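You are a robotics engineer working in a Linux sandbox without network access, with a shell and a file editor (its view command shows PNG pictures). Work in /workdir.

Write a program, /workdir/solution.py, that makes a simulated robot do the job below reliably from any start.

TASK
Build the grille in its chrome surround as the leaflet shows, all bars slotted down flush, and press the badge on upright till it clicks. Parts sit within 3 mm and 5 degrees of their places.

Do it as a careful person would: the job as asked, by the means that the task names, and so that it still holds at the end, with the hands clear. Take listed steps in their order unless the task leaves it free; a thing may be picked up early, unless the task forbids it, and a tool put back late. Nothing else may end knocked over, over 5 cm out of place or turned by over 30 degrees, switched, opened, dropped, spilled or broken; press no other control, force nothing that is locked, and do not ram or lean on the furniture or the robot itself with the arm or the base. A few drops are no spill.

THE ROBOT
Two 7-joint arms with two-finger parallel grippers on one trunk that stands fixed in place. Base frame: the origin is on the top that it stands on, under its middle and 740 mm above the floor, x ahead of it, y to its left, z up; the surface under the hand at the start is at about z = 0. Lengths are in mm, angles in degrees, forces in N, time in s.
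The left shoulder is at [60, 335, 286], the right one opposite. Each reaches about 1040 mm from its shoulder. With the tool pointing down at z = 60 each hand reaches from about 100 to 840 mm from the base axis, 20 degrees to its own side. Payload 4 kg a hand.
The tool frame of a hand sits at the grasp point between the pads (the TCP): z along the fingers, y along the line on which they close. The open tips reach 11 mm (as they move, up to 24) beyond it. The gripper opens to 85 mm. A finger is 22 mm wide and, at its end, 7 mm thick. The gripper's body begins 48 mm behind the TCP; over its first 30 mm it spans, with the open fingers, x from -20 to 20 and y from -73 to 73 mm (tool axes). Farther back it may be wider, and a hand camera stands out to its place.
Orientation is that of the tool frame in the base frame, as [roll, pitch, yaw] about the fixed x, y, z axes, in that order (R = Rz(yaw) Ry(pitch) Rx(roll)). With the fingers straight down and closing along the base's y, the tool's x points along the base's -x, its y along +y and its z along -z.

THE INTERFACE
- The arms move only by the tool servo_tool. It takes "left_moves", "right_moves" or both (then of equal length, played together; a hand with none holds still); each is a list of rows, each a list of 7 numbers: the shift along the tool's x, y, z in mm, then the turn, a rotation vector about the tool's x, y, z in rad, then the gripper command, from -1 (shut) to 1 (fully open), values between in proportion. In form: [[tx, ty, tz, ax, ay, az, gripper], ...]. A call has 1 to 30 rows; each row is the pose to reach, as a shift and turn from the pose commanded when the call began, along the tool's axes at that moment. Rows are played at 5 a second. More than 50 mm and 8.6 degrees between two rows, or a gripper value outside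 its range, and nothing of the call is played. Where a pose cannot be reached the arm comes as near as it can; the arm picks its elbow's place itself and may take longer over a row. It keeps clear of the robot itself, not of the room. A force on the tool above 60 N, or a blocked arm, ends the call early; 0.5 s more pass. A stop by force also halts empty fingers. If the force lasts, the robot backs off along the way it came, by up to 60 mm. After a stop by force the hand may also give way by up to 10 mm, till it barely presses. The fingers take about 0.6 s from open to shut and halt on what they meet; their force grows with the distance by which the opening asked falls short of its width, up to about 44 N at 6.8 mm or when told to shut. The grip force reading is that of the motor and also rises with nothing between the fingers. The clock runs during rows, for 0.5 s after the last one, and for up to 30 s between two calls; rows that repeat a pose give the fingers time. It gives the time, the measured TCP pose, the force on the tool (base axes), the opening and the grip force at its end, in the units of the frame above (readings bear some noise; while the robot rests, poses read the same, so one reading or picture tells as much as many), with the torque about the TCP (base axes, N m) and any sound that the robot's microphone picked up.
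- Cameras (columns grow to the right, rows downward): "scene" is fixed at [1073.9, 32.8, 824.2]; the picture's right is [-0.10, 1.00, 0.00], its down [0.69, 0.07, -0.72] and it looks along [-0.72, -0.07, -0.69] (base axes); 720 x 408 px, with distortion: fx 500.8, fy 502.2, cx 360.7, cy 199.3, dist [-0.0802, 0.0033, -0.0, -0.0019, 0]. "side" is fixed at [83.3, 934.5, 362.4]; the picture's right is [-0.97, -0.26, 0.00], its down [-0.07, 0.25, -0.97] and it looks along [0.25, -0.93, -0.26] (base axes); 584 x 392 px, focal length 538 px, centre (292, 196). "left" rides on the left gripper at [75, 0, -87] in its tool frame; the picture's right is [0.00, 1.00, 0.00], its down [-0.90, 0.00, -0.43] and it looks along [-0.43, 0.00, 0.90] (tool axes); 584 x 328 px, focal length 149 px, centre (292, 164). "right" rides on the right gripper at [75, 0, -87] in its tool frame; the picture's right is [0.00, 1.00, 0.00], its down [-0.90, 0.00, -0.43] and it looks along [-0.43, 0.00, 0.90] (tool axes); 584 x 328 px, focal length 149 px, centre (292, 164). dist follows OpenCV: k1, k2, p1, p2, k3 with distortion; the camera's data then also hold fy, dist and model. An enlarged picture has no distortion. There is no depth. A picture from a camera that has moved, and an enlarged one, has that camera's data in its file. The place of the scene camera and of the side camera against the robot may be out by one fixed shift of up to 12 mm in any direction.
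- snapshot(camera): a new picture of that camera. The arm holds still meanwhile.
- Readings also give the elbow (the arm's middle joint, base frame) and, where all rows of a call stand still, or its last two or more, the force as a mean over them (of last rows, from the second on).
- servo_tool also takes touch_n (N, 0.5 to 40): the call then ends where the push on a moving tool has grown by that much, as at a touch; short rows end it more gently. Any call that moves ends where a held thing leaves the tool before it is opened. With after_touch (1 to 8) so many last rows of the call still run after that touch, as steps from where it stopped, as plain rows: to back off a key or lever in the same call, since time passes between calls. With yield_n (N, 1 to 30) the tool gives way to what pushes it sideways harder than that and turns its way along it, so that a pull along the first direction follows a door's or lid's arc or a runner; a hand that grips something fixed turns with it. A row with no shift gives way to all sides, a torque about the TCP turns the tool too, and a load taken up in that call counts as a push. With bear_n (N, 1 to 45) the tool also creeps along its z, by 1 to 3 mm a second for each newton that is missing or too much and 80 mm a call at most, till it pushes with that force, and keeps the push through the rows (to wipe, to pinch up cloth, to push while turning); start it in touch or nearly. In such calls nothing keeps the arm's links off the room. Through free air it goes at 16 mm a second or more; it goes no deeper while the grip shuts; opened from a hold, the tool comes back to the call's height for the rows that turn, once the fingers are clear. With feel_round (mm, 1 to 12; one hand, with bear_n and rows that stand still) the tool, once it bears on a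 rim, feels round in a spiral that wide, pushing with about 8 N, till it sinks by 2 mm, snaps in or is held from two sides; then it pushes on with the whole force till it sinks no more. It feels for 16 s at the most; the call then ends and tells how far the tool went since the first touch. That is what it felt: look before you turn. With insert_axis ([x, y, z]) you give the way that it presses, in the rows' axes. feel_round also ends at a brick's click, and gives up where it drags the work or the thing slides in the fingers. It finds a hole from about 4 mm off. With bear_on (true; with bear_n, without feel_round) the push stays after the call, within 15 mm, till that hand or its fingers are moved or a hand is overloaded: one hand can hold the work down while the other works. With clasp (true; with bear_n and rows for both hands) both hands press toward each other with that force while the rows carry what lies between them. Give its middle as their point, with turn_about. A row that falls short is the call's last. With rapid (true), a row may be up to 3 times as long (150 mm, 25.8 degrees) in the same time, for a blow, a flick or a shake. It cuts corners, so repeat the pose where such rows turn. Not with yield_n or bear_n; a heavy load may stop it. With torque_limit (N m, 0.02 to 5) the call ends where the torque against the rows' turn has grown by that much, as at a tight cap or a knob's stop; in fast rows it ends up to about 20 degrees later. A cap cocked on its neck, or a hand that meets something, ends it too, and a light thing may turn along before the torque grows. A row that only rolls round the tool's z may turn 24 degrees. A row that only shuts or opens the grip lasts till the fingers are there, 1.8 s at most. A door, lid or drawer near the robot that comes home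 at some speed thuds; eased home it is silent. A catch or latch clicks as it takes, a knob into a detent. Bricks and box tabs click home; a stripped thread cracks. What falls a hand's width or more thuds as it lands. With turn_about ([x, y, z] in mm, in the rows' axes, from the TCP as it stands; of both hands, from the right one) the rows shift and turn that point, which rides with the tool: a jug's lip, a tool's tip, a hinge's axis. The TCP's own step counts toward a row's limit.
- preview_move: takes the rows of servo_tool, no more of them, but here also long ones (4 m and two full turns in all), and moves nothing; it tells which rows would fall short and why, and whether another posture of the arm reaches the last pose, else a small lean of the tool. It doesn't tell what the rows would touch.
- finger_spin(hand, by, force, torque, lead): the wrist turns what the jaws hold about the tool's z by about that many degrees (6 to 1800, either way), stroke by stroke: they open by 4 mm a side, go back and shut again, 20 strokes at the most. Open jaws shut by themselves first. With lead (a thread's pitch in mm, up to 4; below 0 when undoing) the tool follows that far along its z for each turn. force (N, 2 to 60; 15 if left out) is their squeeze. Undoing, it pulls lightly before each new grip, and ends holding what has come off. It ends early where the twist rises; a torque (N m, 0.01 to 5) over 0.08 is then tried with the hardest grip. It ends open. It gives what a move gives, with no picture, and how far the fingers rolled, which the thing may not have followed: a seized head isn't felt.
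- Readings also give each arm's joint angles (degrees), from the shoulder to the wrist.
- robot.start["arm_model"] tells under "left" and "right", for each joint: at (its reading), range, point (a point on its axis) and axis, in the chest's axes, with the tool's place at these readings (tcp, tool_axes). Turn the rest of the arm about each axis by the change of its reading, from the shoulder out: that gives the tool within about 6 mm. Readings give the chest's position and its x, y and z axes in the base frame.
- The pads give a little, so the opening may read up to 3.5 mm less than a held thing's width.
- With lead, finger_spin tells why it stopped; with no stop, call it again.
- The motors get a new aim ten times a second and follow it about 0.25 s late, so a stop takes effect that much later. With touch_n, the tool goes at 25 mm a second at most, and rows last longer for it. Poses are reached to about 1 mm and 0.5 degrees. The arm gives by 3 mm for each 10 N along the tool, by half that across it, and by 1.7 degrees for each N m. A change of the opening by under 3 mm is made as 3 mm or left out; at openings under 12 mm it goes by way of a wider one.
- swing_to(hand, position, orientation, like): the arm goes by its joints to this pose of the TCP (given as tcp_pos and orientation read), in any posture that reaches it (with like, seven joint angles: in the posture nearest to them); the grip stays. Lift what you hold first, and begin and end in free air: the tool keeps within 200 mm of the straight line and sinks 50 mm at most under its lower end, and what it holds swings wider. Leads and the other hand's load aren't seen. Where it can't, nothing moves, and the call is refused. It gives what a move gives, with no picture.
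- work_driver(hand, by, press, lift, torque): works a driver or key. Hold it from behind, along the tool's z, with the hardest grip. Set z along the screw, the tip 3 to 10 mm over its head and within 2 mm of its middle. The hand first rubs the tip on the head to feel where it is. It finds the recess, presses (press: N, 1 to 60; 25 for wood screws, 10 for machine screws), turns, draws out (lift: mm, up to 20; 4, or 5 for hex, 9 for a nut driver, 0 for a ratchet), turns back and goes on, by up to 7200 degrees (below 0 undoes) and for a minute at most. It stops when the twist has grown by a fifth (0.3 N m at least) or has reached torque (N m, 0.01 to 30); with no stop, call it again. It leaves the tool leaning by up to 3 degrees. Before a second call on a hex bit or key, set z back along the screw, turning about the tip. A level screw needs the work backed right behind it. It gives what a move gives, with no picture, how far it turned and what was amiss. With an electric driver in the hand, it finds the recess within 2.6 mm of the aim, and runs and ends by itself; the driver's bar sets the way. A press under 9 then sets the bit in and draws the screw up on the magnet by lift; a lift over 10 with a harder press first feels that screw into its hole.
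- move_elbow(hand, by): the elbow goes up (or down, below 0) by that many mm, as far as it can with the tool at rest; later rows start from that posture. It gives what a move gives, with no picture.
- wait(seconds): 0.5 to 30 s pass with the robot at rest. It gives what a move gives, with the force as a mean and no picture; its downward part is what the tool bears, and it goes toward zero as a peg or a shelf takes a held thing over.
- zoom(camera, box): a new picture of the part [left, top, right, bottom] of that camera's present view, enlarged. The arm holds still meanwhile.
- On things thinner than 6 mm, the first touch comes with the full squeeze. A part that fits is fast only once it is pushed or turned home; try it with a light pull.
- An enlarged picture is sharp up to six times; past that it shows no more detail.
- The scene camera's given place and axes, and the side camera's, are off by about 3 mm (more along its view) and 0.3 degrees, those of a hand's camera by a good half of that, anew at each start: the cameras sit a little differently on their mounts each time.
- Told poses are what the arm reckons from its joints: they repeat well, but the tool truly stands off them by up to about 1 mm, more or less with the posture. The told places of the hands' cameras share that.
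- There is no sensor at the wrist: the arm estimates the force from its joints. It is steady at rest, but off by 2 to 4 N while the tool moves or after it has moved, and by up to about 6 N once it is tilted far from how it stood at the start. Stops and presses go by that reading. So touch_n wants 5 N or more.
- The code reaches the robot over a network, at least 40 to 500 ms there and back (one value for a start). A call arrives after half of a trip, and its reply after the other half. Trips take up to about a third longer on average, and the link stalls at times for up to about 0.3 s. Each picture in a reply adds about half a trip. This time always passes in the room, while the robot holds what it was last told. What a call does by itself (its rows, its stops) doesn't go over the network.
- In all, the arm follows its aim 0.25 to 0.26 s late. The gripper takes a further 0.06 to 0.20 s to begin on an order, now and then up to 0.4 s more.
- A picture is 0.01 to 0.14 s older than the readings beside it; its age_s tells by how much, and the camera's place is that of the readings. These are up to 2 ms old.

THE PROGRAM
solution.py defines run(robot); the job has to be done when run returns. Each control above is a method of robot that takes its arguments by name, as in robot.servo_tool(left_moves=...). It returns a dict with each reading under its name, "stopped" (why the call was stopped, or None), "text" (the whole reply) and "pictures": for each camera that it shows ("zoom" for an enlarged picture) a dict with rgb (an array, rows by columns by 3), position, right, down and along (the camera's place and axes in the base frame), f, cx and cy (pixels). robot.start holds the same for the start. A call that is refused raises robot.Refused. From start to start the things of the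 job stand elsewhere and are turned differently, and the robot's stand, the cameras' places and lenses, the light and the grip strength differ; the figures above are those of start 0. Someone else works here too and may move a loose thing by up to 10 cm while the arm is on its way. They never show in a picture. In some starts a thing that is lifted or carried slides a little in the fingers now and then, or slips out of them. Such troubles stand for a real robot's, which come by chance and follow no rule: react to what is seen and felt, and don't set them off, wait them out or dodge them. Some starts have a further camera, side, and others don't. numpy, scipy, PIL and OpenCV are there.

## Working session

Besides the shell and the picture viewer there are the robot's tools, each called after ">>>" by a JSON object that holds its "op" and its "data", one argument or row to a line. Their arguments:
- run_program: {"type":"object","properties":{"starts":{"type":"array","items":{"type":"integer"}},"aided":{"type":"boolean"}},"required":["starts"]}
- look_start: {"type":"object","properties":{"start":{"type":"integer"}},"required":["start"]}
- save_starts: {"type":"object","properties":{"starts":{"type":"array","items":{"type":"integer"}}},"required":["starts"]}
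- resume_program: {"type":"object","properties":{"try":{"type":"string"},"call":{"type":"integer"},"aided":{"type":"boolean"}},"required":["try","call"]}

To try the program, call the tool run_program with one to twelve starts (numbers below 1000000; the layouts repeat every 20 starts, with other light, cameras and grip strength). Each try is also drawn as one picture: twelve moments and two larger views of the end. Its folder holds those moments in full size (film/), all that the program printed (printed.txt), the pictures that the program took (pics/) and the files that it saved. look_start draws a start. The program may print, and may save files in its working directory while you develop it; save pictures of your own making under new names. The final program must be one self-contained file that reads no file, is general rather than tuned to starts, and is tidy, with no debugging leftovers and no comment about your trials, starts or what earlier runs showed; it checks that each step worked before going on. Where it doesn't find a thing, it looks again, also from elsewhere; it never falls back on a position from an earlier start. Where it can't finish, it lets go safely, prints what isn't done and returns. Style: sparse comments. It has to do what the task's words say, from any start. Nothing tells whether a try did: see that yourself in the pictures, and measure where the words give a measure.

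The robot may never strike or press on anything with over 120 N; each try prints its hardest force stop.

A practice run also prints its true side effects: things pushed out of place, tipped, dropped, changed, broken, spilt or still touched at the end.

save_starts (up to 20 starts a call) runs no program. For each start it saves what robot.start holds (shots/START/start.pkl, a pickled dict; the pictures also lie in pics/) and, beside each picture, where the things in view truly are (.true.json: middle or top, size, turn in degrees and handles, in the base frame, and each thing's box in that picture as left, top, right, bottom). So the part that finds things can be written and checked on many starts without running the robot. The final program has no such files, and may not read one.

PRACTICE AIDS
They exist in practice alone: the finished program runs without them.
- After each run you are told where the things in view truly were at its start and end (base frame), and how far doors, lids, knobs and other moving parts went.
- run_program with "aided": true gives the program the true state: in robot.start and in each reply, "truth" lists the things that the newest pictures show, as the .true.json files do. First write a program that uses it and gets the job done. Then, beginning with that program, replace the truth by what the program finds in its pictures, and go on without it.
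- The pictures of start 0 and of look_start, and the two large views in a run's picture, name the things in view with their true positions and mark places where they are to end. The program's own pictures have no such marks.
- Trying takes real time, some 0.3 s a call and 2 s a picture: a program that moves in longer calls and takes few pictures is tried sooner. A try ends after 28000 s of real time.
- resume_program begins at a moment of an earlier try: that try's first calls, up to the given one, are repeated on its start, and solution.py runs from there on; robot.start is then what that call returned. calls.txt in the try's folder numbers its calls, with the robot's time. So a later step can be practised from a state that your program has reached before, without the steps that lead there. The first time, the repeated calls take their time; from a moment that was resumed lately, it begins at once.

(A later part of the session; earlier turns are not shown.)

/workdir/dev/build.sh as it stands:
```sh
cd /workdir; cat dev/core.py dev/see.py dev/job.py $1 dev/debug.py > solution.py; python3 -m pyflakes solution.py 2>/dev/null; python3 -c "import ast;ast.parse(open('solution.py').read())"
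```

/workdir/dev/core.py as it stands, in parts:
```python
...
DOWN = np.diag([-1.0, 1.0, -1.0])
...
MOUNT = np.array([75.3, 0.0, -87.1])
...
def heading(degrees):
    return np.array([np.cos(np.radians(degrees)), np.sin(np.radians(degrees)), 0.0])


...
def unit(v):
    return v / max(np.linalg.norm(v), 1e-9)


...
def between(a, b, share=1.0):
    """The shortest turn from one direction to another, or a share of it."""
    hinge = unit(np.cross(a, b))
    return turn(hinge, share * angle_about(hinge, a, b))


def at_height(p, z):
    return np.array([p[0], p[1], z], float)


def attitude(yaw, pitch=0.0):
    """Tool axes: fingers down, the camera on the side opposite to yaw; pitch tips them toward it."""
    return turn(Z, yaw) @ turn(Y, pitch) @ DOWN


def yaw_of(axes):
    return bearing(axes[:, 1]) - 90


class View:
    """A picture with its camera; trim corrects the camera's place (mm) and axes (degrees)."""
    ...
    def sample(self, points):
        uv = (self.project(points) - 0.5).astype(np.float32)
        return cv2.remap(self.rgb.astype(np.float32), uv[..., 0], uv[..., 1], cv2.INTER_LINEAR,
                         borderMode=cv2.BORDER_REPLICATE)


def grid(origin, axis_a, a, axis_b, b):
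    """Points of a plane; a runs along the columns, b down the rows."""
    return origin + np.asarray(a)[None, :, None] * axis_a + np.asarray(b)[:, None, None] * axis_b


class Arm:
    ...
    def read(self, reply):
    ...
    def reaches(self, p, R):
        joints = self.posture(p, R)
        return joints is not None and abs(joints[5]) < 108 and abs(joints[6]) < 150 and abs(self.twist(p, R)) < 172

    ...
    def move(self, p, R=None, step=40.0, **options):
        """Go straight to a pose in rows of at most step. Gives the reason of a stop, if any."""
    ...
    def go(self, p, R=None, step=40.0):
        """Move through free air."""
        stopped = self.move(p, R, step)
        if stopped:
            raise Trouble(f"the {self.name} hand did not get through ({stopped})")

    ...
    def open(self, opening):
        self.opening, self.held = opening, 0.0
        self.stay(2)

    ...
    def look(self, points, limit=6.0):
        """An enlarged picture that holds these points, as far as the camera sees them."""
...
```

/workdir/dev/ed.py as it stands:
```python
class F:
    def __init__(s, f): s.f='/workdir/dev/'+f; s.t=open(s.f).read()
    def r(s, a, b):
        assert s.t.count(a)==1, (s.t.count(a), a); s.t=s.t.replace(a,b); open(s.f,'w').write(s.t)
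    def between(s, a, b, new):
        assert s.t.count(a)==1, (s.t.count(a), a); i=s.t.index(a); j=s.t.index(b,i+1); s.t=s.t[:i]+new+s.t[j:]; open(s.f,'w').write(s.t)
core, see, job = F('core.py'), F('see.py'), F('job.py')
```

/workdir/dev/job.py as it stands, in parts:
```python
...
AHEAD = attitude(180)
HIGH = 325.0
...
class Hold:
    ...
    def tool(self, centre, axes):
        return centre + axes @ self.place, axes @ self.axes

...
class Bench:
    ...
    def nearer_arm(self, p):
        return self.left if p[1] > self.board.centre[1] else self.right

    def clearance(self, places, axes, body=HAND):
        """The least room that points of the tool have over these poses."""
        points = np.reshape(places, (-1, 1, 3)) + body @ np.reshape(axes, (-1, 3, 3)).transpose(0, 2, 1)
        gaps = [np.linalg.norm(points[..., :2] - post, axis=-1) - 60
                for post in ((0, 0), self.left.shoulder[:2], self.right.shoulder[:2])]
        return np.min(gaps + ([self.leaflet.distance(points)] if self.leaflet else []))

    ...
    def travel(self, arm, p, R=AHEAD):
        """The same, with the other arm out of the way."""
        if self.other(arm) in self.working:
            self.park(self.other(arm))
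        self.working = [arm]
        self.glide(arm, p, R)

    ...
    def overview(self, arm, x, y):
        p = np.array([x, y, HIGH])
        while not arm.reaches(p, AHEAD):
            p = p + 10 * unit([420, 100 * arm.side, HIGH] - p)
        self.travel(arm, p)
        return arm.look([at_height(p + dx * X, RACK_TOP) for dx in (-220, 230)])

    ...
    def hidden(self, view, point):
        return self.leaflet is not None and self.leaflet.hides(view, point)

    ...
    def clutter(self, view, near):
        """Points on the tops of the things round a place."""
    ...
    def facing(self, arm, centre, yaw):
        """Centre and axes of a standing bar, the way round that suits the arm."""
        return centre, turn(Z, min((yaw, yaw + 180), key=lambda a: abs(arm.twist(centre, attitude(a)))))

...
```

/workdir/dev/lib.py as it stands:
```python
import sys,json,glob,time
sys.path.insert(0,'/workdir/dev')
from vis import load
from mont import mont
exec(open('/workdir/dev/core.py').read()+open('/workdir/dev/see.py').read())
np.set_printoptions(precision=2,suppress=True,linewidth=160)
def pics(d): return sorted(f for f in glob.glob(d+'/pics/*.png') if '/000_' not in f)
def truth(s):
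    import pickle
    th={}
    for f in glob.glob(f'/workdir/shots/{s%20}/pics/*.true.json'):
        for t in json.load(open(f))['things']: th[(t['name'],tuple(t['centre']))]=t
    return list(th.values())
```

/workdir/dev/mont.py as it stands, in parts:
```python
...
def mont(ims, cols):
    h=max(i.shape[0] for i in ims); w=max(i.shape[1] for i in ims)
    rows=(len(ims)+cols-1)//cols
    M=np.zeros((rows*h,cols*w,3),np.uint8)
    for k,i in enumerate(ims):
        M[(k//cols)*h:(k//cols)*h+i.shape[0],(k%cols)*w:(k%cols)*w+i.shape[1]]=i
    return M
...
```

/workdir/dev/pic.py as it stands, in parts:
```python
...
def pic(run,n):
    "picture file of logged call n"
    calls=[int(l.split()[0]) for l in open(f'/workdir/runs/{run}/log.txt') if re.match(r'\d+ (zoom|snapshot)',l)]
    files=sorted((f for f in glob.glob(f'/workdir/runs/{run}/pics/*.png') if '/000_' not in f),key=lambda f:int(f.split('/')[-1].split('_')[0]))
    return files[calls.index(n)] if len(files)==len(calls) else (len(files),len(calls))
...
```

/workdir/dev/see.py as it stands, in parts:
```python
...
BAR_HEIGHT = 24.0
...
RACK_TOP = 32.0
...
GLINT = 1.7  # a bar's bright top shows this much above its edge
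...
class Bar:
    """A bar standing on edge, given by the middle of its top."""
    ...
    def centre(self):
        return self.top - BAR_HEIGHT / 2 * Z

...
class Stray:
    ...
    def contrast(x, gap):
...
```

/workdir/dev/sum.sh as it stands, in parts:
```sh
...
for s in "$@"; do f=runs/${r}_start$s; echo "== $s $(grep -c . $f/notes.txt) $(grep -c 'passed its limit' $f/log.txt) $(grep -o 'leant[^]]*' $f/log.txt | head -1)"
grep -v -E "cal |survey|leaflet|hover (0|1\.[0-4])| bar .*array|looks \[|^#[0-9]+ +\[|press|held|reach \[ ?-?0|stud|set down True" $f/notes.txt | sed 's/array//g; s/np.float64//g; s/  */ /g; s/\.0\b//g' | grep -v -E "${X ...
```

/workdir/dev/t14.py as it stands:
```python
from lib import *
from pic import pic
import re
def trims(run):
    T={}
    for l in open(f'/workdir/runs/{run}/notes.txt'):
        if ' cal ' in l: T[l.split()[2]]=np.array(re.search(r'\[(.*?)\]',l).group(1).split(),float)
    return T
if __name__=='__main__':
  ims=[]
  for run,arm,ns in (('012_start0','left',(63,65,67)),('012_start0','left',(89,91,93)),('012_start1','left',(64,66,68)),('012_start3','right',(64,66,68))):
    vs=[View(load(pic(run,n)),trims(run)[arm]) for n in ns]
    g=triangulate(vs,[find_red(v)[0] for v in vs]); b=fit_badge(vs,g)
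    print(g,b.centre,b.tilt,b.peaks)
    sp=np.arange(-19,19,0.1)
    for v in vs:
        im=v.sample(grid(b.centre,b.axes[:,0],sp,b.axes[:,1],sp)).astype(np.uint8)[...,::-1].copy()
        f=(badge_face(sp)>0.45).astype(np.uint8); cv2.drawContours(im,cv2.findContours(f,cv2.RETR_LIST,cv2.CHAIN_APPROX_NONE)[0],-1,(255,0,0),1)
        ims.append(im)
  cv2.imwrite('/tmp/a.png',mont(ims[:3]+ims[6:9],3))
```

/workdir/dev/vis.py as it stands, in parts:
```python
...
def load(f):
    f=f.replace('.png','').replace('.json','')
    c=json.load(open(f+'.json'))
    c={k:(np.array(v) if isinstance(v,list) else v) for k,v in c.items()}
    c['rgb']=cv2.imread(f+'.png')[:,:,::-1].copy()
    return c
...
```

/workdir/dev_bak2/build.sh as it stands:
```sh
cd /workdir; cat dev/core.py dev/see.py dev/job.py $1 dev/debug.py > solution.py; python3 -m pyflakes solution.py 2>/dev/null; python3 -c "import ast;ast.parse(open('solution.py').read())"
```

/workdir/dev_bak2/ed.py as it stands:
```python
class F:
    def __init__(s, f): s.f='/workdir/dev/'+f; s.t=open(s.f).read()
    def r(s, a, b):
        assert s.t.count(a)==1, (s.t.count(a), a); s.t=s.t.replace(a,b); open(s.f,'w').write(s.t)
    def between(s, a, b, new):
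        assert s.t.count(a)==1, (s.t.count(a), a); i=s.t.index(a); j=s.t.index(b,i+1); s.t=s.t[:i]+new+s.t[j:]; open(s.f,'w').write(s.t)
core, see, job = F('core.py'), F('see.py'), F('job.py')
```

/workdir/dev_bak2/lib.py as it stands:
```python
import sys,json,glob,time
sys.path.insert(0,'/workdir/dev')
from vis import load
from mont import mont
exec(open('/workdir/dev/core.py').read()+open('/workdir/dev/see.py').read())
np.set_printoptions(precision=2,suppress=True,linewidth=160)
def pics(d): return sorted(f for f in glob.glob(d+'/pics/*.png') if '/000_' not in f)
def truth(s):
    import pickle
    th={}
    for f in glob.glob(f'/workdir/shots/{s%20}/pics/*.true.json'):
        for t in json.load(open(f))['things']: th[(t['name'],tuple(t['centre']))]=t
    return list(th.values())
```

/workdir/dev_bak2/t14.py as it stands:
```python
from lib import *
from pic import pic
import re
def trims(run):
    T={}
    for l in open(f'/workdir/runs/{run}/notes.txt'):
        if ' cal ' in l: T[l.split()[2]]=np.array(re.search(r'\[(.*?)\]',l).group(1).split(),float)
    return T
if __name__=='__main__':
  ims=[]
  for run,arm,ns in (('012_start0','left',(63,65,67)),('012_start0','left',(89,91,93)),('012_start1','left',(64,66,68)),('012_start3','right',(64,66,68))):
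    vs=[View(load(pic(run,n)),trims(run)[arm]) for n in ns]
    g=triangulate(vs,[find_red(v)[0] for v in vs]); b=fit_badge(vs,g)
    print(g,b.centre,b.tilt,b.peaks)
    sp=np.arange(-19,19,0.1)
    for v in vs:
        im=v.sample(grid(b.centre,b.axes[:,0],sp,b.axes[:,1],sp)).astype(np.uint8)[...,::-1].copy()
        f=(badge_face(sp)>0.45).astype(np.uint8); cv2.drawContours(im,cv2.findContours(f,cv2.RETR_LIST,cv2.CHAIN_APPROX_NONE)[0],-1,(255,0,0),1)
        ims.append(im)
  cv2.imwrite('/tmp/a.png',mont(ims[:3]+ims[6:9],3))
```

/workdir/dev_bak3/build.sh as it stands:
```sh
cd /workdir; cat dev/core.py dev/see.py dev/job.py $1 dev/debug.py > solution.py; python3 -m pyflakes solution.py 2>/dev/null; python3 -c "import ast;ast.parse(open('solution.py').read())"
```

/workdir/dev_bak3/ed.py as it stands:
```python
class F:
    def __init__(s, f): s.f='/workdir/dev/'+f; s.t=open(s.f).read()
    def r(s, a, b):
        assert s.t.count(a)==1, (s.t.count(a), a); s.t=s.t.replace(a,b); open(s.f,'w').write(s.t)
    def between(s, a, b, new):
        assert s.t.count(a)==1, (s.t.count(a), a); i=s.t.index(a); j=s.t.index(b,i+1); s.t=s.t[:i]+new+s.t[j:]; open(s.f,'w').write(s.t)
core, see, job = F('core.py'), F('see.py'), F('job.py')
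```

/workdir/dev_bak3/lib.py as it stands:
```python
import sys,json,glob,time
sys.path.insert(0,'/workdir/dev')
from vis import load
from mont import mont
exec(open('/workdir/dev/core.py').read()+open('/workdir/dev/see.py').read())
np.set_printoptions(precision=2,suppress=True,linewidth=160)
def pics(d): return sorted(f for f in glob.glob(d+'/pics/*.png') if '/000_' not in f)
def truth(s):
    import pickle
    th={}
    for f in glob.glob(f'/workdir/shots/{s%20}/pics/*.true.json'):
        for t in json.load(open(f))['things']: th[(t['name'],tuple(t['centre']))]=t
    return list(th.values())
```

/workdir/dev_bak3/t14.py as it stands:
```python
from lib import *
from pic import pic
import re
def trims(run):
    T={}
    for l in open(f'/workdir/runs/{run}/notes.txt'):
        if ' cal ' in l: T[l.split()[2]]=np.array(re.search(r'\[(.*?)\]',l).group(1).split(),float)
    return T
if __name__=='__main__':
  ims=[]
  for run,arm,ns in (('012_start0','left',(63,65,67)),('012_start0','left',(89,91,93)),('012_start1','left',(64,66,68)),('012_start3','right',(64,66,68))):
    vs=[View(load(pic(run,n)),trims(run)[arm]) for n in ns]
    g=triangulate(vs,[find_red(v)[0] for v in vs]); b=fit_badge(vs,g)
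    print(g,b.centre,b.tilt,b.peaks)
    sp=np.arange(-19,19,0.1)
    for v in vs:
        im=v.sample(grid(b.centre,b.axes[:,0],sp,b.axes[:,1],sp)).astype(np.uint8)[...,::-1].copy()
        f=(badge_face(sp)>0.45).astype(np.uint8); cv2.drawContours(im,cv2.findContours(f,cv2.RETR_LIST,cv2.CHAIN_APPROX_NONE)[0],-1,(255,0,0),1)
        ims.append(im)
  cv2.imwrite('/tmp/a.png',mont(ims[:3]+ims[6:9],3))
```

```bash
cd /workdir; for s in 40 41 43 49; do echo == $s; grep -E "TROUBLE|stray|odd|spots|meet|set down|drag|DROP| bar " runs/026_start$s/notes.txt | sed 's/array//g; s/np.float64//g; s/  */ /g; s/\.0\b//g' | awk '/not found/{n++} n<1' | tail -$([ $s = 49 ] && echo 5 || echo 8) | cut -c1-150; done; sed -n '/^def find_lying/,/^class Badge/p' dev/see.py | sed '/^def bare_bench/,$d'
```

```text
== 40
#83 stray False [313.58 -75.78 45.53] 62 [-0. -1. 0.] 0.8 [([313, -76, 44], 61, 90), ([461, -405, 20], 0, 0)]
#83 odd hold ('right', ([ 0. , -22.5, 0. ]), ([ 1., -0., 0.])) 20
#88 spots left 1 1 0
#90 spots left 2 1 31
#92 spots left 3 1 434
#110 meet [380. 0. 130.] False [-0.3 -0.06 0.31] [ 12. 27. -10. 135. -91. 37. 64.] [-13. 38. -42. 126. -65. 20. 42.]
#119 DROPPED [394.5, 423.9, 63.6] 0
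#119 TROUBLE a part slipped out of the fingers
== 41
#139 stray False [272.44 16.25 45.15] -3 [-0.01 -1. -0. ] 0 [([273, 17, 44], 177, 90), ([333, -484, 20], 16, 0)]
#149 stray False [222.46 18.99 45.21] -3 [-0. -1. 0.] 0 [([273, 17, 44], 177, 90), ([333, -484, 20], 16, 0)]
#159 stray False [272.21 16.07 44.88] -3 [-0.01 -1. -0. ] 0 [([273, 17, 44], 177, 90), ([333, -484, 20], 16, 0)]
#165 stray False [189.07 20.94 43.65] -3 [ 0.01 -1. -0. ] 0 [([273, 17, 44], 177, 90), ([333, -484, 20], 16, 0)]
#177 stray False [205.93 19.89 44.87] -3 [-0.01 -1. 0. ] 0 [([273, 17, 44], 177, 90), ([333, -484, 20], 16, 0)]
#196 stray False [272.32 16.09 45.32] -3 [-0.01 -1. -0. ] 0 [([273, 17, 44], 177, 90), ([333, -484, 20], 16, 0)]
#202 stray False [310.69 -15.67 -57.74] -3 [ 0.02 -1. 0. ] 0 [([273, 17, 44], 177, 90), ([333, -484, 20], 16, 0)]
#208 stray False [222.5 -6.78 -48.75] -4 [-0.04 -1. 0. ] 0 [([273, 17, 44], 177, 90), ([333, -484, 20], 16, 0)]
== 43
#109 spots right 3 1 48
#111 spots right 4 1 48
#113 spots right 5 1 48
#125 set down True [ 446. -608. 12.] [ 0.2 -0.1 2. ] [0.4 0. 1. ]
#132 bar (386, -18, 0, 90) right [ 0. 0. 18.] (([ 445.76, -608.01, 24. ]), 9.77, (387.75))
#167 bar (386, 18, 0, 90) right [ 0. 0. 18.] (([ 476.2 , -465.87, 32. ]), 10.66, (400.86))
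#177 bar (386, 18, 0, 90) right [ 0. 0. 18.] (([ 476.27, -465.65, 32. ]), 10.64, (400.65))
#187 bar (386, 18, 0, 90) right [ 0. 0. 18.] (([ 476.32, -465.87, 32. ]), 10.67, (400.8))
== 49
#379 stray False [456.65 184.42 57.9 ] 2 [ 0.07 -0.68 0.73] 0 [([267, -50, 28], 90, 0), ([325, 195, 2], 3, 90)]
#395 stray False [323.79 194.95 5.33] 3 [0. 1. 0.] 0 [([267, -50, 28], 90, 0), ([325, 195, 2], 3, 90)]
#405 stray False [323.81 195.12 5.6 ] 3 [0. 1. 0.] 0 [([267, -50, 28], 90, 0), ([325, 195, 2], 3, 90)]
#415 stray False [407.05 199.17 4.92] 3 [ 0.01 1. -0. ] 0 [([267, -50, 28], 90, 0), ([325, 195, 2], 3, 90)]
#421 stray False [356.92 196.67 5.51] 3 [-0. 1. 0.] 0 [([267, -50, 28], 90, 0), ([325, 195, 2], 3, 90)]
def find_lying(view, length):
    """Bright strips as wide and as long as a bar on its side; each with its score."""
    span, found = np.arange(-460, 461, 2.0), []
    for z in (3.0, 21.0, 43.0):
        plan = Plan(view, z, view.position - [60, 0, 0], 462, 2.0)
        light = np.log(np.where(plan.seen, plan.rgb.min(-1), 255) + 10).astype(np.float32)
        light = cv2.GaussianBlur(light, (0, 0), 0.5)
        seen = plan.seen.astype(np.float32)
        for yaw in range(0, 180, 2):
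            turned = cv2.getRotationMatrix2D((231, 231), yaw, 1)
            image = cv2.warpAffine(light, turned, light.shape, borderValue=6)
            inner, outer = (cv2.erode(image, np.ones((rows, 1), np.uint8)) for rows in (7, 5))
            strip = np.clip(inner - np.maximum(np.roll(outer, 9, 0), np.roll(outer, -9, 0)), 0, 0.5)
            strip *= cv2.warpAffine(seen, turned, light.shape)
            whole, beyond = cv2.blur(strip, (length // 2, 3)), cv2.blur(strip, (10, 3))
            score = 2 * whole - sum(np.roll(beyond, d * (length // 4 + 7), 1) for d in (-1, 1)) / 2
            for _ in range(3):
                _, best, _, (column, row) = cv2.minMaxLoc(score)
                score[max(row - 8, 0):row + 9] = 0
                top = plan.point(*(cv2.invertAffineTransform(turned) @ [column, row, 1]))
                found.append((best, Bar(top, yaw, length)))
    bars = []
    for score, bar in sorted(found, key=lambda f: -f[0]):
        if score > 0.3 and all(np.linalg.norm(view.project(bar.top) - view.project(other.top)) > 15 for _, other in bars):
            bars.append((score, bar))
    return bars


def fit_stray(views, guess, length, standing):
    """The pose at which the outline of the bar's bright upper side stands out best in all views, and how well."""
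    width = BAR_THICKNESS if standing else BAR_HEIGHT
    s, t = np.linspace(-0.5, 0.5, 24) * (length - 6), np.linspace(-0.3, 0.3, 6) * width
    rim = np.array([(a, d * width / 2, 0) for d in (-1, 1) for a in s] + [(d * length / 2, b, 0) for d in (-1, 1) for b in t])
    outward = np.repeat([-Y, Y, -X, X], [len(s), len(s), len(t), len(t)], axis=0)
    lights = [np.log(view.rgb.min(-1).astype(np.float32) + 10) for view in views]
    sight = (guess.top - views[0].position) / (guess.top - views[0].position)[2]
    base = turn(Z, guess.yaw)

    def poses(x):
        axes = base @ Rotation.from_rotvec(x[:, 3:] / [width / 2, length / 2, length / 2]).as_matrix()
        return guess.top + x[:, :2] @ base.T[:2] + x[:, 2:3] * sight, axes

    def read(view, light, centres, axes, points):
        uv = (view.project(centres[:, None] + points @ axes.transpose(0, 2, 1)) - 0.5).astype(np.float32)
        return cv2.remap(light, uv[..., 0], uv[..., 1], cv2.INTER_LINEAR, borderMode=cv2.BORDER_REPLICATE)

    def contrast(x, gap):
        centres, axes = poses(x)
        steps = []
        for view, light in zip(views, lights):
            light = cv2.GaussianBlur(light, (0, 0), 0.4 * min(gap, width / 2) * view.f / np.linalg.norm(guess.top - view.position))
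            inside, outside = (read(view, light, centres, axes, rim + d * outward) for d in (-min(gap, width / 2), gap))
            steps.append(np.tanh((inside - outside) / 0.6))
        return np.mean(steps, axis=0)

    random = np.random.default_rng(0)
    spread = np.array([8, 1, 14, 0.01, 8, 1.5] if standing else [8, 3, 10, 3, 8, 3], float)
    x = random.normal(0, spread, (12000, 6))
    for gap in np.geomspace(4, 1, 16):
        best = x[np.argsort(-contrast(x, gap).mean(1))[:80]]
        x = np.vstack([best, best[random.integers(80, size=2000)] + 0.6 * random.multivariate_normal(np.zeros(6), np.cov(best.T), 2000)])
    (centre,), (axes,) = pose = poses(best[:1])
    if abs(best[0, 3]) < 2.5:
        axes = turn(axes[:, 0], angle_about(axes[:, 0], axes[:, 2], Z)) @ axes
    steps = contrast(best[:1], 1.5)[0]
    quality = [steps[outward @ d > 0].mean() for d in (X, -X, Y, -Y)]
    if standing:
        stray = Stray(centre - BAR_HEIGHT / 2 * axes[:, 2], axes, length)
    else:
        lines = [np.linspace([4 - length / 2, 8 * d, 0], [length / 2 - 4, 8 * d, 0], length) for d in (-1, 1)]
        dips = [np.mean([np.mean(ndimage.median_filter(v, 25) - v) for v in (read(view, light, *pose, line)[0] for view, light in zip(views, lights))])
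                for line in lines]
        up = axes[:, 1] * np.sign(dips[1] - dips[0]) * (1 if length > 200 else -1)
        stray = Stray(centre - 1.5 * axes[:, 2], np.column_stack([axes[:, 0], np.cross(up, axes[:, 0]), up]), length)
    return stray, np.mean(quality) if min(quality) > 0.2 else 0.0


class Badge:
```

```bash
cd /workdir/dev; python3 - <<'E'
from t14 import *
def first(run,a,k=1):
    return [int(l.split()[0]) for l in open(f'/workdir/runs/{run}/log.txt') if 'zoom' in l and int(l.split()[0])>a][:k]
L=[('026_start40',first('026_start40',119)[0]),('026_start41',139),('026_start41',136),('026_start43',first('026_start43',187)[0]),('026_start49',395),('026_start49',393)]
ims=[]
for r,n in L:
    try: ims.append(load(pic(r,n))['rgb'][...,::-1])
    except Exception as e:
        n=first(r,n-2)[0]; ims.append(load(pic(r,n))['rgb'][...,::-1])
    print(r,n)
cv2.imwrite('/tmp/a.png',mont(ims,2))
E
cd ..; grep -A8 "#132 " runs/026_start43/notes.txt | cut -c1-110; grep -c stray runs/026_start43/notes.txt runs/026_start40/notes.txt
```

```text
026_start40 124
026_start41 139
026_start41 135
026_start43 190
026_start49 395
026_start49 393
#132 bar (386, -18, 0, 90) right [ 0.  0. 18.] (array([ 445.76, -608.01,   24.  ]), 9.77, np.float64(387.75))
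#135 hover 0.17
#144      [-0.42 -0.14 -0.6 ]
#151 looks [0.18 0.25 0.53 0.13]
#156 survey right [(286, 289, [543.0, -498.0]), (286, 281, [535.0, -432.0]), (386, 391, [478.0, -463.0])]
#161 survey left [(157, 159, [216.0, 157.0]), (157, 158, [370.0, 257.0]), (149, 151, [369.0, 191.0]), (149, 15
#167 bar (386, 18, 0, 90) right [ 0.  0. 18.] (array([ 476.2 , -465.87,   32.  ]), 10.66, np.float64(400.86))
#172 survey right [(286, 288, [543.0, -498.0]), (286, 279, [536.0, -432.0]), (386, 391, [478.0, -463.0])]
#177 bar (386, 18, 0, 90) right [ 0.  0. 18.] (array([ 476.27, -465.65,   32.  ]), 10.64, np.float64(400.65))
runs/026_start43/notes.txt:1
runs/026_start40/notes.txt:1
```

View /tmp/a.png

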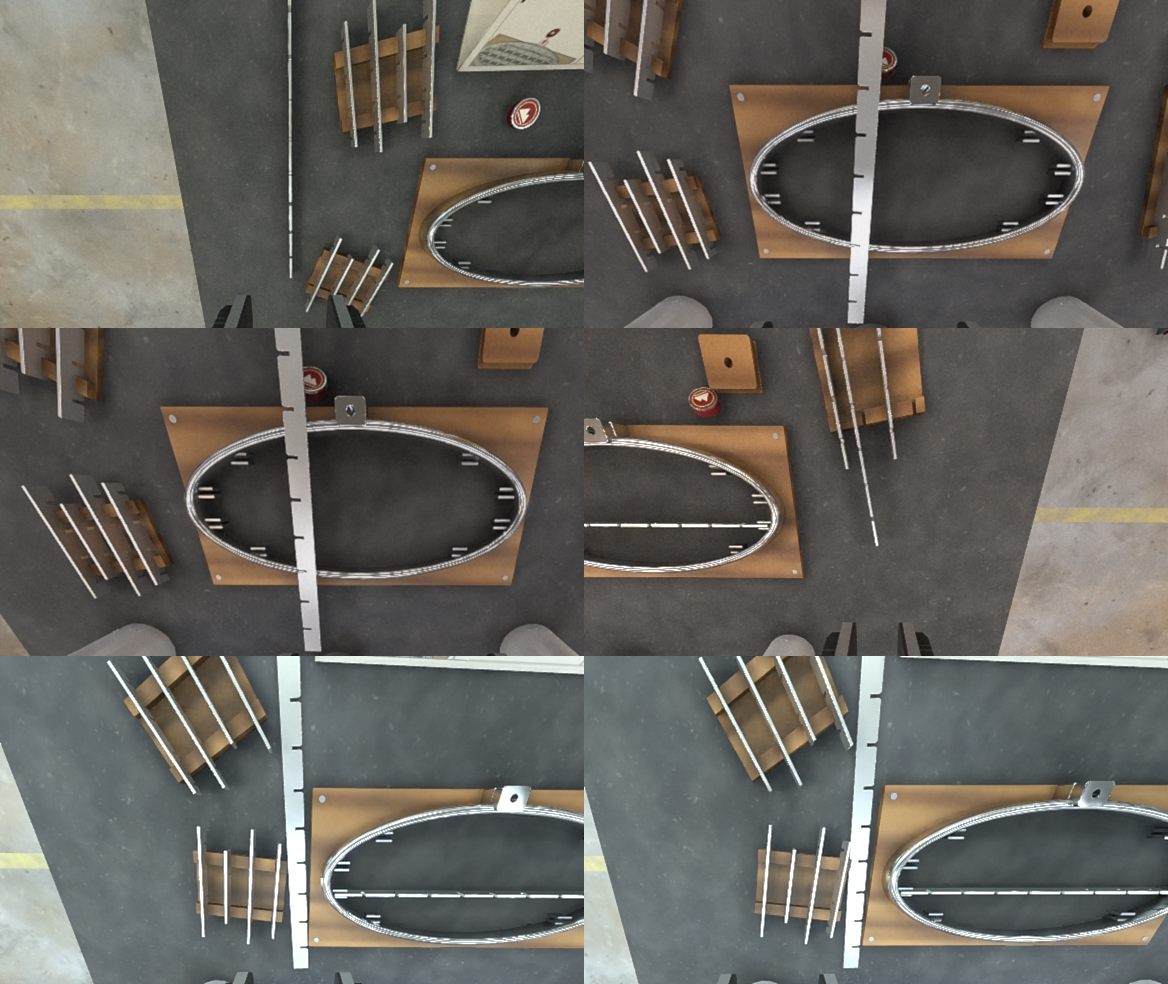

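```bash
cd /workdir/dev; python3 - <<'E'
from ed import *
job.between('    def overview(self','    def hidden(self','''    def overview(self, arm, x, y, yaw=180):
        p, R = np.array([x, y, HIGH]), attitude(yaw)
        while not arm.reaches(p, R):
            p = p + 10 * unit([420, 100 * arm.side, HIGH] - p)
        self.travel(arm, p, R)
        return arm.look([at_height(p + d * heading(yaw), RACK_TOP) for d in (220, -230)])

    def close_view(self, arm, p, points, R=AHEAD):
        """A picture of these points from the hand at p, or from as near to there as it safely gets."""
        for _ in range(80):
            if self.clearance(p, R) > 25 and arm.reaches(p, R):
                break
            p = p + 10 * unit([400, 100 * arm.side, HIGH + 50] - p)
        self.travel(arm, p, R)
        return arm.look(points)

''')
job.r('''        above = at_height(guess.top - 45 * X, 230 if length < 200 else 300)
        views = [bench.close_view(arm, above + d * 110 * across, points) for d in (-1, 1, 0)][::-1]
''','''        R = AHEAD if length < 200 else bench.facing(arm, guess.top, guess.yaw + 90)[1] @ DOWN
        above = at_height(guess.top - 45 * R[:, 0], 230 if length < 200 else 270)
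        views = [bench.close_view(arm, above + d * 110 * across, points, R) for d in (-1, 1, 0)][::-1]
''')
job.r('''        for station in stations:
            view = bench.overview(bench.nearer_arm(station), max(station[0], 280), station[1])
            for guess, standing''','''        for station, yaw in product(stations, (180, 90) if length > 200 else (180,)):
            arm = bench.nearer_arm(station)
            view = bench.overview(arm, max(station[0], 280), station[1], yaw * arm.side)
            for guess, standing''')
see.r("view.position - [120, 0, 0], [380, 520], 1.0)","view.position - [70, 0, 0], [430, 520], 1.0)")
E
python3 - <<'E'
exec(open('/workdir/dev/core.py').read())
print(attitude(180)[:,0], attitude(90)[:,0], attitude(90)@MOUNT)
E
cd ..; for s in 49 42 46; do echo == $s; for n in $(grep "fell short" runs/026_start$s/notes.txt | sed 's/^#//; s/ .*//' | awk 'NR==1||NR==4||NR==5||NR==9'); do grep -E "^#" runs/026_start$s/notes.txt | awk -v n=$n '{k=substr($1,2)+0; if(k<n && $2!="spots") l=$0} END{print l}' | sed 's/array//g; s/  */ /g' | cut -c1-110; grep -E "^($((n-1))|$n) " runs/026_start$s/log.txt | sed -E 's/ F\[[^]]*\]//; s/ g[0-9.]+//; s/\{.*//' | cut -c1-110; done; done
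```

```text
[ 1.0000000e+00 -1.2246468e-16  0.0000000e+00] [-2.22044605e-16 -1.00000000e+00  0.00000000e+00] [-1.67199588e-14 -7.53000000e+01  8.71000000e+01]
== 49
#229 reach [-0.54 -0.41 3.82]
231 servo 432.7 r p[346.1, 179.2, 65.5] o[-180.0, 7.4, -45.7] w30.8 j[56, 50, -1, 77, -8, 52, -98]   
232 servo 435.1 r p[349.2, 171.5, 97.8] o[-180.0, 7.4, -45.7] w30.8 j[56, 46, 0, 76, -8, 56, -97]   
== 42
#193 reach [-0.27 -0.38 3.04]
195 servo 345.3 r p[460.0, -326.2, 47.7] o[164.8, -2.4, -100.3] w31.0 j[-3, 43, -4, 98, 3, 54, -104]   
196 servo 347.7 r p[471.9, -326.8, 78.3] o[164.8, -2.4, -100.3] w31.0 j[-2, 41, -4, 95, 2, 59, -103]   
#363 reach [ 0.57 -0.62 1.25]
365 servo 676.4 l p[369.1, 79.2, 82.5] o[179.8, 4.6, -81.5] w31.0 j[39, 33, -2, 110, 6, 41, 35]   
366 servo 678.8 l p[364.2, 78.5, 112.9] o[180.0, 5.2, -80.9] w31.0 j[40, 29, -2, 108, 6, 47, 34]   
== 46
#419 drag [500.14 263.58 21.4 ] [24.19 -6.3 0. ] [ 0.65 0.04 -7.79] [3.7 0.3 2.7]
420 servo 777.3 l p[536.2, 254.4, 77.4] o[179.9, 30.1, -14.8] w0.0 j[13, 60, 6, 60, -2, 91, 7]   
421 servo 779.5 l p[535.6, 254.4, 277.2] o[179.9, 30.0, -14.8] w0.0 j[12, 50, 6, 43, -1, 118, 7]   
#427 TROUBLE the left hand did not get through (the arm fell short)
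429 servo 790.2 l p[535.8, 254.6, 290.5] o[-179.9, 28.2, -14.2] w39.9 j[11, 48, 4, 43, 0, 117, 6]   
430 servo 791.4 l p[535.9, 254.8, 304.9] o[-179.8, 26.3, -14.2] w39.9 j[7, 47, -10, 42, 8, 118, 1]   
#1267 reach [ 0.39 -0.13 2.12]
1270 servo 2444.4 r p[486.3, 218.4, 77.9] o[-179.8, -1.6, -11.7] w30.8 j[50, 66, -12, 37, 12, 76, -69]   
1271 servo 2446.7 r p[484.8, 217.7, 238.8] o[-179.5, -1.7, -11.7] w30.8 j[53, 69, -10, 1, 11, 109, -64]   
#1280 TROUBLE the right hand did not get through (the arm fell short)
1282 servo 2461.7 r p[481.9, 213.9, 262.6] o[-178.8, -2.2, -11.7] w39.9 j[53, 66, -6, 2, 8, 110, -64]   
1283 servo 2463.2 r p[481.2, 211.5, 272.1] o[-178.5, -2.3, -11.7] w39.9 j[53, 66, -6, 1, 8, 111, -64]   
```

```bash
cd /workdir/dev; python3 - <<'E'
from ed import *
job.between('    def overview(self','    def hidden(self','''    def overview(self, arm, x, y, yaw=180):
        R = attitude(yaw)
        p = self.within_reach(arm, np.array([x, y, HIGH]), R)
        self.travel(arm, p, R)
        return arm.look([at_height(p + d * heading(yaw), RACK_TOP) for d in (220, -230)])

    def close_view(self, arm, p, points, R=AHEAD):
        self.travel(arm, self.within_reach(arm, p, R), R)
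        return arm.look(points)

''')
job.r('''    def glide(self, arm, p, R):''','''    def within_reach(self, arm, p, R):
        """The place, drawn inward and up until the hand safely gets there."""
        for _ in range(80):
            if self.clearance(p, R) > 25 and arm.reaches(p, R):
                break
            p = p + 10 * unit([400, 100 * arm.side, HIGH + 30] - p)
        return p

    def rise(self, arm, z):
        if arm.reaches(at_height(arm.aim, z), arm.aim_axes):
            return arm.go(at_height(arm.aim, z))
        arm.move(at_height(arm.aim, max(arm.aim[2], 110)))
        plumb = attitude(yaw_of(arm.R))
        arm.go(self.within_reach(arm, at_height(arm.aim, z), plumb), plumb)

    def glide(self, arm, p, R):''')
job.r('''            arm.go(at_height(arm.aim, z))
        while z >''','''            self.rise(arm, z)
        while z >''')
E
cd ..; grep -E "^(22[6-9]|23[01]) " runs/026_start49/log.txt | sed -E 's/ g[0-9.]+//; s/j\[[^]]*\]//; s/ o\[[^]]*\]//; s/\[.stopped.*//' | cut -c1-250; grep -E "TROUBLE|stray|odd|meet|set down|drag|DROP|reach" runs/026_start46/notes.txt | sed 's/array//g; s/np.float64//g; s/  */ /g; s/\.0\b//g' | awk '{k=substr($1,2)+0} k>395 && k<620' | grep -v TROUBLE | cut -c1-135 | head -16
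```

```text
226 servo 422.6 r p[347.4, 172.4, 95.9] F[-0.6, -0.7, 1.6] w30.8    
227 servo 424.4 r p[347.0, 173.2, 81.9] F[-1.0, -1.3, 1.1] w30.8    
228 servo 426.5 r p[344.4, 175.5, 55.8] F[-1.9, -1.1, 2.3] w30.8  {'touch_n': 10.0}  
229 servo 428.5 r p[344.2, 176.7, 48.3] F[-1.6, 0.6, 0.9] w30.8  {'touch_n': 7}  
230 servo 430.0 r p[346.5, 178.6, 57.8] F[0.1, -0.7, 13.4] w6.9    
231 servo 432.7 r p[346.1, 179.2, 65.5] F[0.1, 0.5, -0.1] w30.8    
#401 DROPPED [424.3, 233.1, 86.7] 0
#413 stray False [437.36 271.67 20.64] -15 [-0.01 1. 0. ] 0.84 [([335, -28, 28], 0, 0), ([437, 271, 20], -15, 90)]
#413 odd hold ('left', ([-7.05, 22.5 , 0. ]), ([ 1., -0., 0.])) -10.231219074744017
#419 drag [500.14 263.58 21.4 ] [24.19 -6.3 0. ] [ 0.65 0.04 -7.79] [3.7 0.3 2.7]
#443 stray False [443.97 269.8 21.56] -15 [-0. 1. -0.] 0.73 [([335, -28, 28], 0, 0), ([444, 270, 20], -15, 90)]
#443 odd hold ('left', ([73.01, 23.52, 0. ]), ([ 0.99, -0. , -0.1 ])) -7.956738937078766
#449 drag [506.67 261.02 22.92] [24.12 -6.57 0. ] [ 0.23 0.28 -7.62] [0.9 0.9 1.1]
#460 stray False [443.63 269.98 21.09] -15 [-0.01 1. 0. ] 0.74 [([335, -28, 28], 0, 0), ([444, 271, 20], -15, 90)]
#460 odd hold ('left', ([73.01, 23.52, 0. ]), ([ 0.99, -0. , -0.1 ])) -8.000393752881862
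#466 drag [506.4 261.76 21.92] [24.18 -6.35 0. ] [ 0.5 0.34 -7.92] [2.3 0.1 2.3]
#477 stray False [442.74 270.35 21. ] -15 [-0. 1. 0.] 0.73 [([335, -28, 28], 0, 0), ([443, 271, 20], -15, 90)]
#477 odd hold ('left', ([ 0. , 22.5, 0. ]), ([ 1., -0., 0.])) -10.0917769911797
#483 drag [505.48 261.87 22.26] [24.15 -6.45 0. ] [ 0.72 -0.17 -7.86] [2.3 0.4 2.3]
#494 stray False [443.45 270.08 20.63] -14 [-0. 1. 0.] 0.74 [([335, -28, 28], 0, 0), ([444, 271, 20], -15, 90)]
#494 odd hold ('left', ([-7.05, 22.5 , 0. ]), ([ 1., -0., 0.])) -10.022557109244017
#500 drag [506.26 262.16 22.11] [24.21 -6.24 0. ] [ 0.14 -0.86 -7.01] [2.2 1. 1.7]
```

```bash
cd /workdir/dev; python3 - <<'E'
from ed import *
job.r('''product(np.linspace(-0.4, 0.4, 9) * stray.length, (0, -8, 8), (0, 180))]''','''product(np.linspace(-0.4, 0.4, 9) * stray.length, (0, -4, 4, -8, 8), range(0, 360, 90))]''')
job.r('''        options = []
        for (tips, yaw, cost), pitch, arm in product(contacts,''','''        options, clutter = [], clutter[np.linalg.norm(clutter - contacts[len(contacts) // 2][0], axis=1) < 280]
        for (tips, yaw, cost), pitch, arm in product(contacts,''')
job.r('''            arm.move(arm.aim + shift, step=3, touch_n=20, free=False)
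''','''            arm.move(arm.aim + shift, step=3, touch_n=20, free=False)
        else:
            self.snags.append(tips[None] + 2 * Z)
''')
E
cat >> debug.py <<'E'
_said = {}
_print = print
def print(*a, **k):
    if 'file' in k: return _print(*a, **k)
    if a[0] != 'Trouble:': _print(*a, {m[:28]: n for m, n in _said.items()} or '')
    else: _said[str(a[1])] = _said.get(str(a[1]), 0) + 1
E
cd ..; sh dev/build.sh dev/e10.py; grep -E "TROUBLE|stray|odd|meet|set down|drag|DROP|reach" runs/026_start42/notes.txt | sed 's/array//g; s/np.float64//g; s/  */ /g; s/\.0\b//g' | grep -B2 -E "reach" | grep -v -E "^--|stray" | cut -c1-105 | head -20
```

```text
#154 odd hold ('right', ([81. , 22.5, 0. ]), ([ 1., -0., 0.])) 8.774285728867405
#166 reach [-0.05 0.7 3.97]
#182 odd hold ('right', ([ 0. , 22.5, 0. ]), ([-1., 0., 0.])) 6.549640202541269
#193 reach [-0.27 -0.38 3.04]
#208 odd hold ('right', ([-27. , -22.5, 0. ]), ([ 1., -0., 0.])) 15.899303454724155
#220 reach [0.37 0.18 3.54]
#235 odd hold ('right', ([-27. , -22.5, 0. ]), ([ 1., -0., 0.])) 17.71053646478546
#247 reach [0.32 0.06 3.77]
#262 odd hold ('right', ([-13.5, -22.5, 0. ]), ([ 1., -0., 0.])) 6.089398095343952
#273 reach [0.19 0.05 4.24]
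#320 odd hold ('left', ([-40.5, 22.5, 0. ]), ([ 1., -0., 0.])) 7.793890822957586
#335 reach [ 0.01 -0.18 3.81]
#348 odd hold ('left', ([-94.5, 22.5, 0. ]), ([ 1., -0., 0.])) 8.466345065512911
#363 reach [ 0.57 -0.62 1.25]
#378 odd hold ('left', ([-108. , 22.5, 0. ]), ([ 1., -0., 0.])) 8.76475781911719
#393 reach [ 0.08 -0.42 2.18]
#438 odd hold ('left', ([ 0. , 22.5, 0. ]), ([ 1., -0., 0.])) 15.785289316748347
#452 reach [-0.33 0.45 2.82]
#471 set down True [ 374. -368. 12.] [-0.5 0.7 -0.9] [-0.8 0.5 -0.9]
#490 DROPPED [390.5, -101, 46.7] 2.9
```

```bash
cd /workdir; for n in 166 193 220 247 273 335 363 393 452; do grep -E "^#" runs/026_start42/notes.txt | awk -v n=$n '{k=substr($1,2)+0; if(k<n && $2=="stray") l=$0} END{print l}' | sed 's/array//g; s/  */ /g; s/\.0\b//g' | cut -d' ' -f4- | sed -E 's/\[\(.*(\(\[[^]]*\], [-0-9]*, [1-9][0-9]*\)).*/\1/' | cut -c1-90; grep -E "^($n|$((n+1))) " runs/026_start42/log.txt | sed -E 's/ g[0-9.]+//; s/j\[[^]]*\]//; s/ o\[[^]]*\]//; s/\{.*\}//; s/ servo [0-9.]+//; s/stopped in.*/STOP/' | cut -c1-70 | tr '\n' '|'; echo; done
```

```text
[ 347.98 -340.57 12.15] 28 [0.07 1. 0. ] 0.93 [([349, -339, 12], 28, 96), ([281, -100, 28]
166 r p[418.7, -304.4, 36.4] F[0.6, 0.1, 0.2] w31.0    |167 r p[419.0, -304.7, 37.0] F[1.7, -0.2, 1.3] w24.1    |
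[ 453.08 -326.28 12.06] 79 [-0.05 0.96 -0.26] 0.87 [([453, -326, 10], 79, 109), ([281, -10
193 r p[458.7, -326.2, 30.7] F[0.4, 2.1, 1.5] w31.0    |194 r p[460.0, -325.9, 43.2] F[-5.3, 1.7, 26.5] w6.8    |
[ 458.94 -328.65 8.84] 81 [-0.03 -0.98 0.21] 0.89 [([459, -327, 6], 81, 90), ([281, -100, 
220 r p[458.8, -355.0, 28.2] F[-0.7, 0.6, -1.0] w31.0    |221 r p[462.4, -355.2, 37.6] F[-0.6, 0.7, 16.1] w7.6    |
[ 464.15 -328.1 8.82] 84 [-0.03 -0.98 0.21] 0.87 [([464, -327, 6], 84, 90), ([281, -100, 2
247 r p[465.4, -354.5, 27.9] F[0.3, 1.4, 0.6] w31.0    |248 r p[468.3, -354.0, 37.5] F[-0.3, 1.4, 17.6] w7.6    |
[ 467.71 -329.19 7.97] 86 [-0.02 -1. 0. ] 0.89 [([468, -326, 6], 86, 90), ([281, -100, 28]
273 r p[466.9, -342.1, 26.5] F[-0.8, 0.3, -0.8] w31.0    |274 r p[467.0, -342.1, 26.7] F[-0.9, 0.2, -0.3] w24.1    |
[368.94 -5.54 38.21] -86 [-0.13 0.99 0. ] 0.87 [([368, -3, 37], -86, 78), ([281, -100, 28]
335 l p[366.5, 32.1, 62.0] F[0.9, 0.7, -0.6] w31.0    |336 l p[368.3, 27.9, 73.4] F[-0.7, -2.5, 22.3] w3.2    |
[377.1 -7.68 35.85] -81 [-0.09 1. -0. ] 0.89 [([377, -8, 34], -81, 93), ([281, -100, 28], 
363 l p[364.0, 82.9, 65.8] F[0.7, 1.3, 6.1] w31.3    |364 l p[369.5, 81.4, 74.6] F[5.6, 2.8, 25.2] w7.6    |
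[378.52 -10.72 35.52] -82 [-0.08 1. 0. ] 0.9 [([378, -12, 34], -82, 98), ([281, -100, 28],
393 l p[364.6, 94.2, 64.8] F[0.9, 0.0, 2.6] w31.0    |394 l p[364.8, 93.6, 65.4] F[0.9, -0.5, 4.4] w24.1    |
[413.14 2.97 46.24] 1 [-0.2 0.98 -0. ] 0.64 [([415, 4, 43], 1, 87), ([281, -100, 28], 90, 
452 l p[416.7, 2.6, 65.6] F[2.5, 1.2, 1.9] w31.0    |453 l p[417.4, 2.0, 66.1] F[2.1, 0.3, 3.3] w24.1    |
```

```bash
cd /workdir/dev; python3 - <<'E'
from t14 import *
run='026_start42'
Z_=[int(l.split()[0]) for l in open(f'/workdir/runs/{run}/log.txt') if 'zoom' in l]
ims=[]
for last,c,yaw in ((208,[459,-327,7.5],81),(235,[464,-327,7.5],84)):
    ns=[n for n in Z_ if n<=last][-3:]
    vs=[View(load(pic(run,n)),trims(run)['right']) for n in ns]
    for v in vs:
        print(v.position.round(), round(v.f), end='; ')
        im=v.sample(grid(np.array(c,float),heading(yaw),np.arange(-210,210,0.4),heading(yaw+90),np.arange(-22,22,0.4))).astype(np.uint8)[...,::-1].copy()
        for t in (-12,12): im[int((t+22)/0.4),::12]=(0,0,255)
        ims.append(im)
cv2.imwrite('/tmp/a.png',np.vstack(ims[:3]))
E
```

```text
[ 598. -348.  388.] 660; [ 382. -311.  388.] 504; [ 490. -329.  388.] 585; [ 603. -340.  388.] 656; [ 384. -317.  388.] 497; [ 494. -328.  388.] 578; 
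```

View /tmp/a.png

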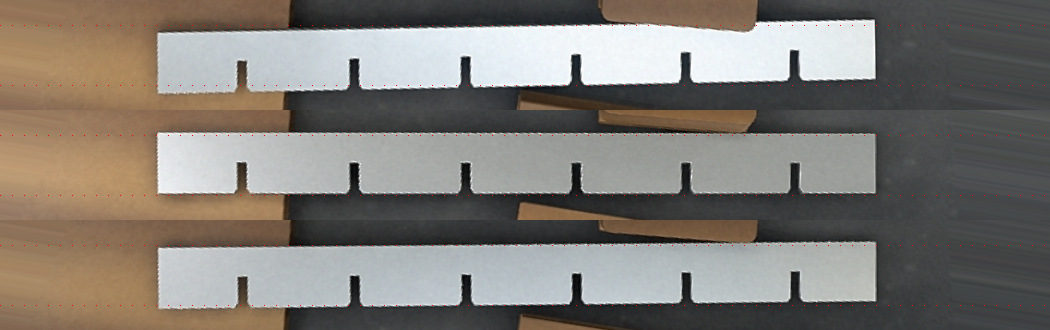

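```bash
cd /workdir/dev; nproc; cat > t21.py <<'E'
from t14 import *
import glob,ast,pickle,inspect
from multiprocessing import Pool
src=open('see.py').read(); src=src[src.index('def fit_stray'):src.index('class Badge')]; src=src.split('\ndef ')[0]
def cases():
    C=[]
    for d in sorted(glob.glob('/workdir/runs/02[3-9]_start*')):
        run=d.split('/')[-1]
        if not glob.glob(d+'/notes.txt'): continue
        Zs=[(int(l.split()[0]),l.split()[2]) for l in open(d+'/log.txt') if ' zoom ' in l]; last=None
        for l in open(d+'/notes.txt'):
            m=re.match(r'#(\d+) stray False \[(.*?)\] (-?\d+) \[(.*?)\] ([\d.]+) (\[.*\])',l)
            if not m or float(m[5])<0.5: continue
            c=np.array(m[2].split(),float); T=ast.literal_eval(m[6])
            if not T: continue
            t=min(T,key=lambda t:np.linalg.norm(np.array(t[0])-c))
            if np.linalg.norm(np.array(t[0])-c)>8 or (last is not None and np.linalg.norm(c-last)<2): continue
            last=c; n=int(m[1]); zs=[z for z in Zs if z[0]<=n][-3:][::-1]
            L=None
            for k in open(d+'/notes.txt'):
                mm=re.match(r'#(\d+) bar \((\d+)',k)
                if mm and int(mm[1])<n: L=int(mm[2])
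            C.append((run,zs,c,int(m[3]),L,t))
    return C
V={'old':[], 'fine':[('np.geomspace(4, 1, 16)','np.geomspace(4, 0.4, 22)')],
   'prior':[('np.geomspace(4, 1, 16)','np.geomspace(4, 0.6, 20)'),('-contrast(x, gap).mean(1)','0.004 * np.abs(x[:, 3]) - contrast(x, gap).mean(1)')]}
def one(case):
    run,zs,c,yaw,L,t=case; out=[]
    vs=[View(load(pic(run,n)),trims(run)[a]) for n,a in zs]
    for k,subs in V.items():
        s=src.replace('abs(best[0, 3]) < 2.5','False')
        for a,b in subs: assert a in s; s=s.replace(a,b)
        g=dict(globals()); exec(s,g)
        st,q=g['fit_stray'](vs,Bar(c+[1,1,4],yaw,L),L,False)
        out.append((np.degrees(np.arccos(st.axes[2,2]))-t[2], st.centre[2]-t[0][2], q))
    return out
if __name__=='__main__':
    C=cases(); R=np.array(Pool(4).map(one,C)); print(len(C))
    for i,k in enumerate(V): print(k,'roll err',np.percentile(abs(R[:,i,0]),[50,80,95,100]),'z',np.percentile(R[:,i,1],[0,20,50,80,100]),'q',np.percentile(R[:,i,2],[0,50]))
    for c,r in zip(C,R):
        if abs(r[:,0]).max()>6 or abs(c[5][2]-90)>4: print(c[0][4:],c[1][0][0],c[4],c[5][2],r[:,0].round())
E
python3 t21.py
```

```text
2
40
old roll err [ 2.3   6.02  9.88 12.81] z [-2.03  0.86  1.59  2.35  6.52] q [0.62 0.83]
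fine roll err [ 2.5   6.25  9.05 12.03] z [-1.52  1.    1.53  2.57  3.96] q [0.   0.85]
prior roll err [ 1.75  6.4   8.85 16.3 ] z [-1.84  1.06  1.61  2.25  5.19] q [0.59 0.83]
start42 154 286 96 [-0. -2. -6.]
start42 182 286 109 [ -4.  -3. -16.]
start42 208 286 90 [-13. -12.  -0.]
start42 235 286 90 [-11. -10.   0.]
start42 320 286 78 [-1.  2.  5.]
start42 378 286 98 [-1. -6. -7.]
start44 239 386 96 [-0. -1. -4.]
start46 413 157 90 [10.  7.  9.]
start46 443 157 90 [6. 9. 6.]
start46 632 157 90 [5. 4. 6.]
start46 649 157 90 [-7. -9. -7.]
start46 943 157 90 [7. 7. 6.]
start46 996 157 90 [2. 4. 9.]
start46 1015 157 90 [-7. -7. -4.]
start49 213 386 82 [5. 5. 6.]
start49 246 386 81 [6. 6. 7.]
start49 276 386 80 [8. 7. 9.]
```

```bash
cd /workdir/dev; python3 - <<'E'
from ed import *
job.r("if (p - arm.p) @ R[:, 2] > 1.5 - beyond / 2:","if (p - arm.p) @ R[:, 2] > (-0.5 if beyond else 1.5):")
job.r("(BAR_HEIGHT, 4.0))):","(BAR_HEIGHT, 9.0))):")
job.r('''                if (arm.p - hold.tool(stray.centre, stray.axes)[0]) @ arm.R[:, 2] > 3:
                    hold.place = hold.place + 2.5 * hold.axes[:, 2]
''','''                depth = (arm.p - hold.tool(stray.centre, stray.axes)[0]) @ arm.R[:, 2]
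                hold.place = hold.place + max(0, depth - GLINT) * hold.axes[:, 2]
''')
E
cd ..; sh dev/build.sh dev/e10.py; rm -rf dev_bak3; cp -r dev dev_bak3
```

```text
(no output)
```

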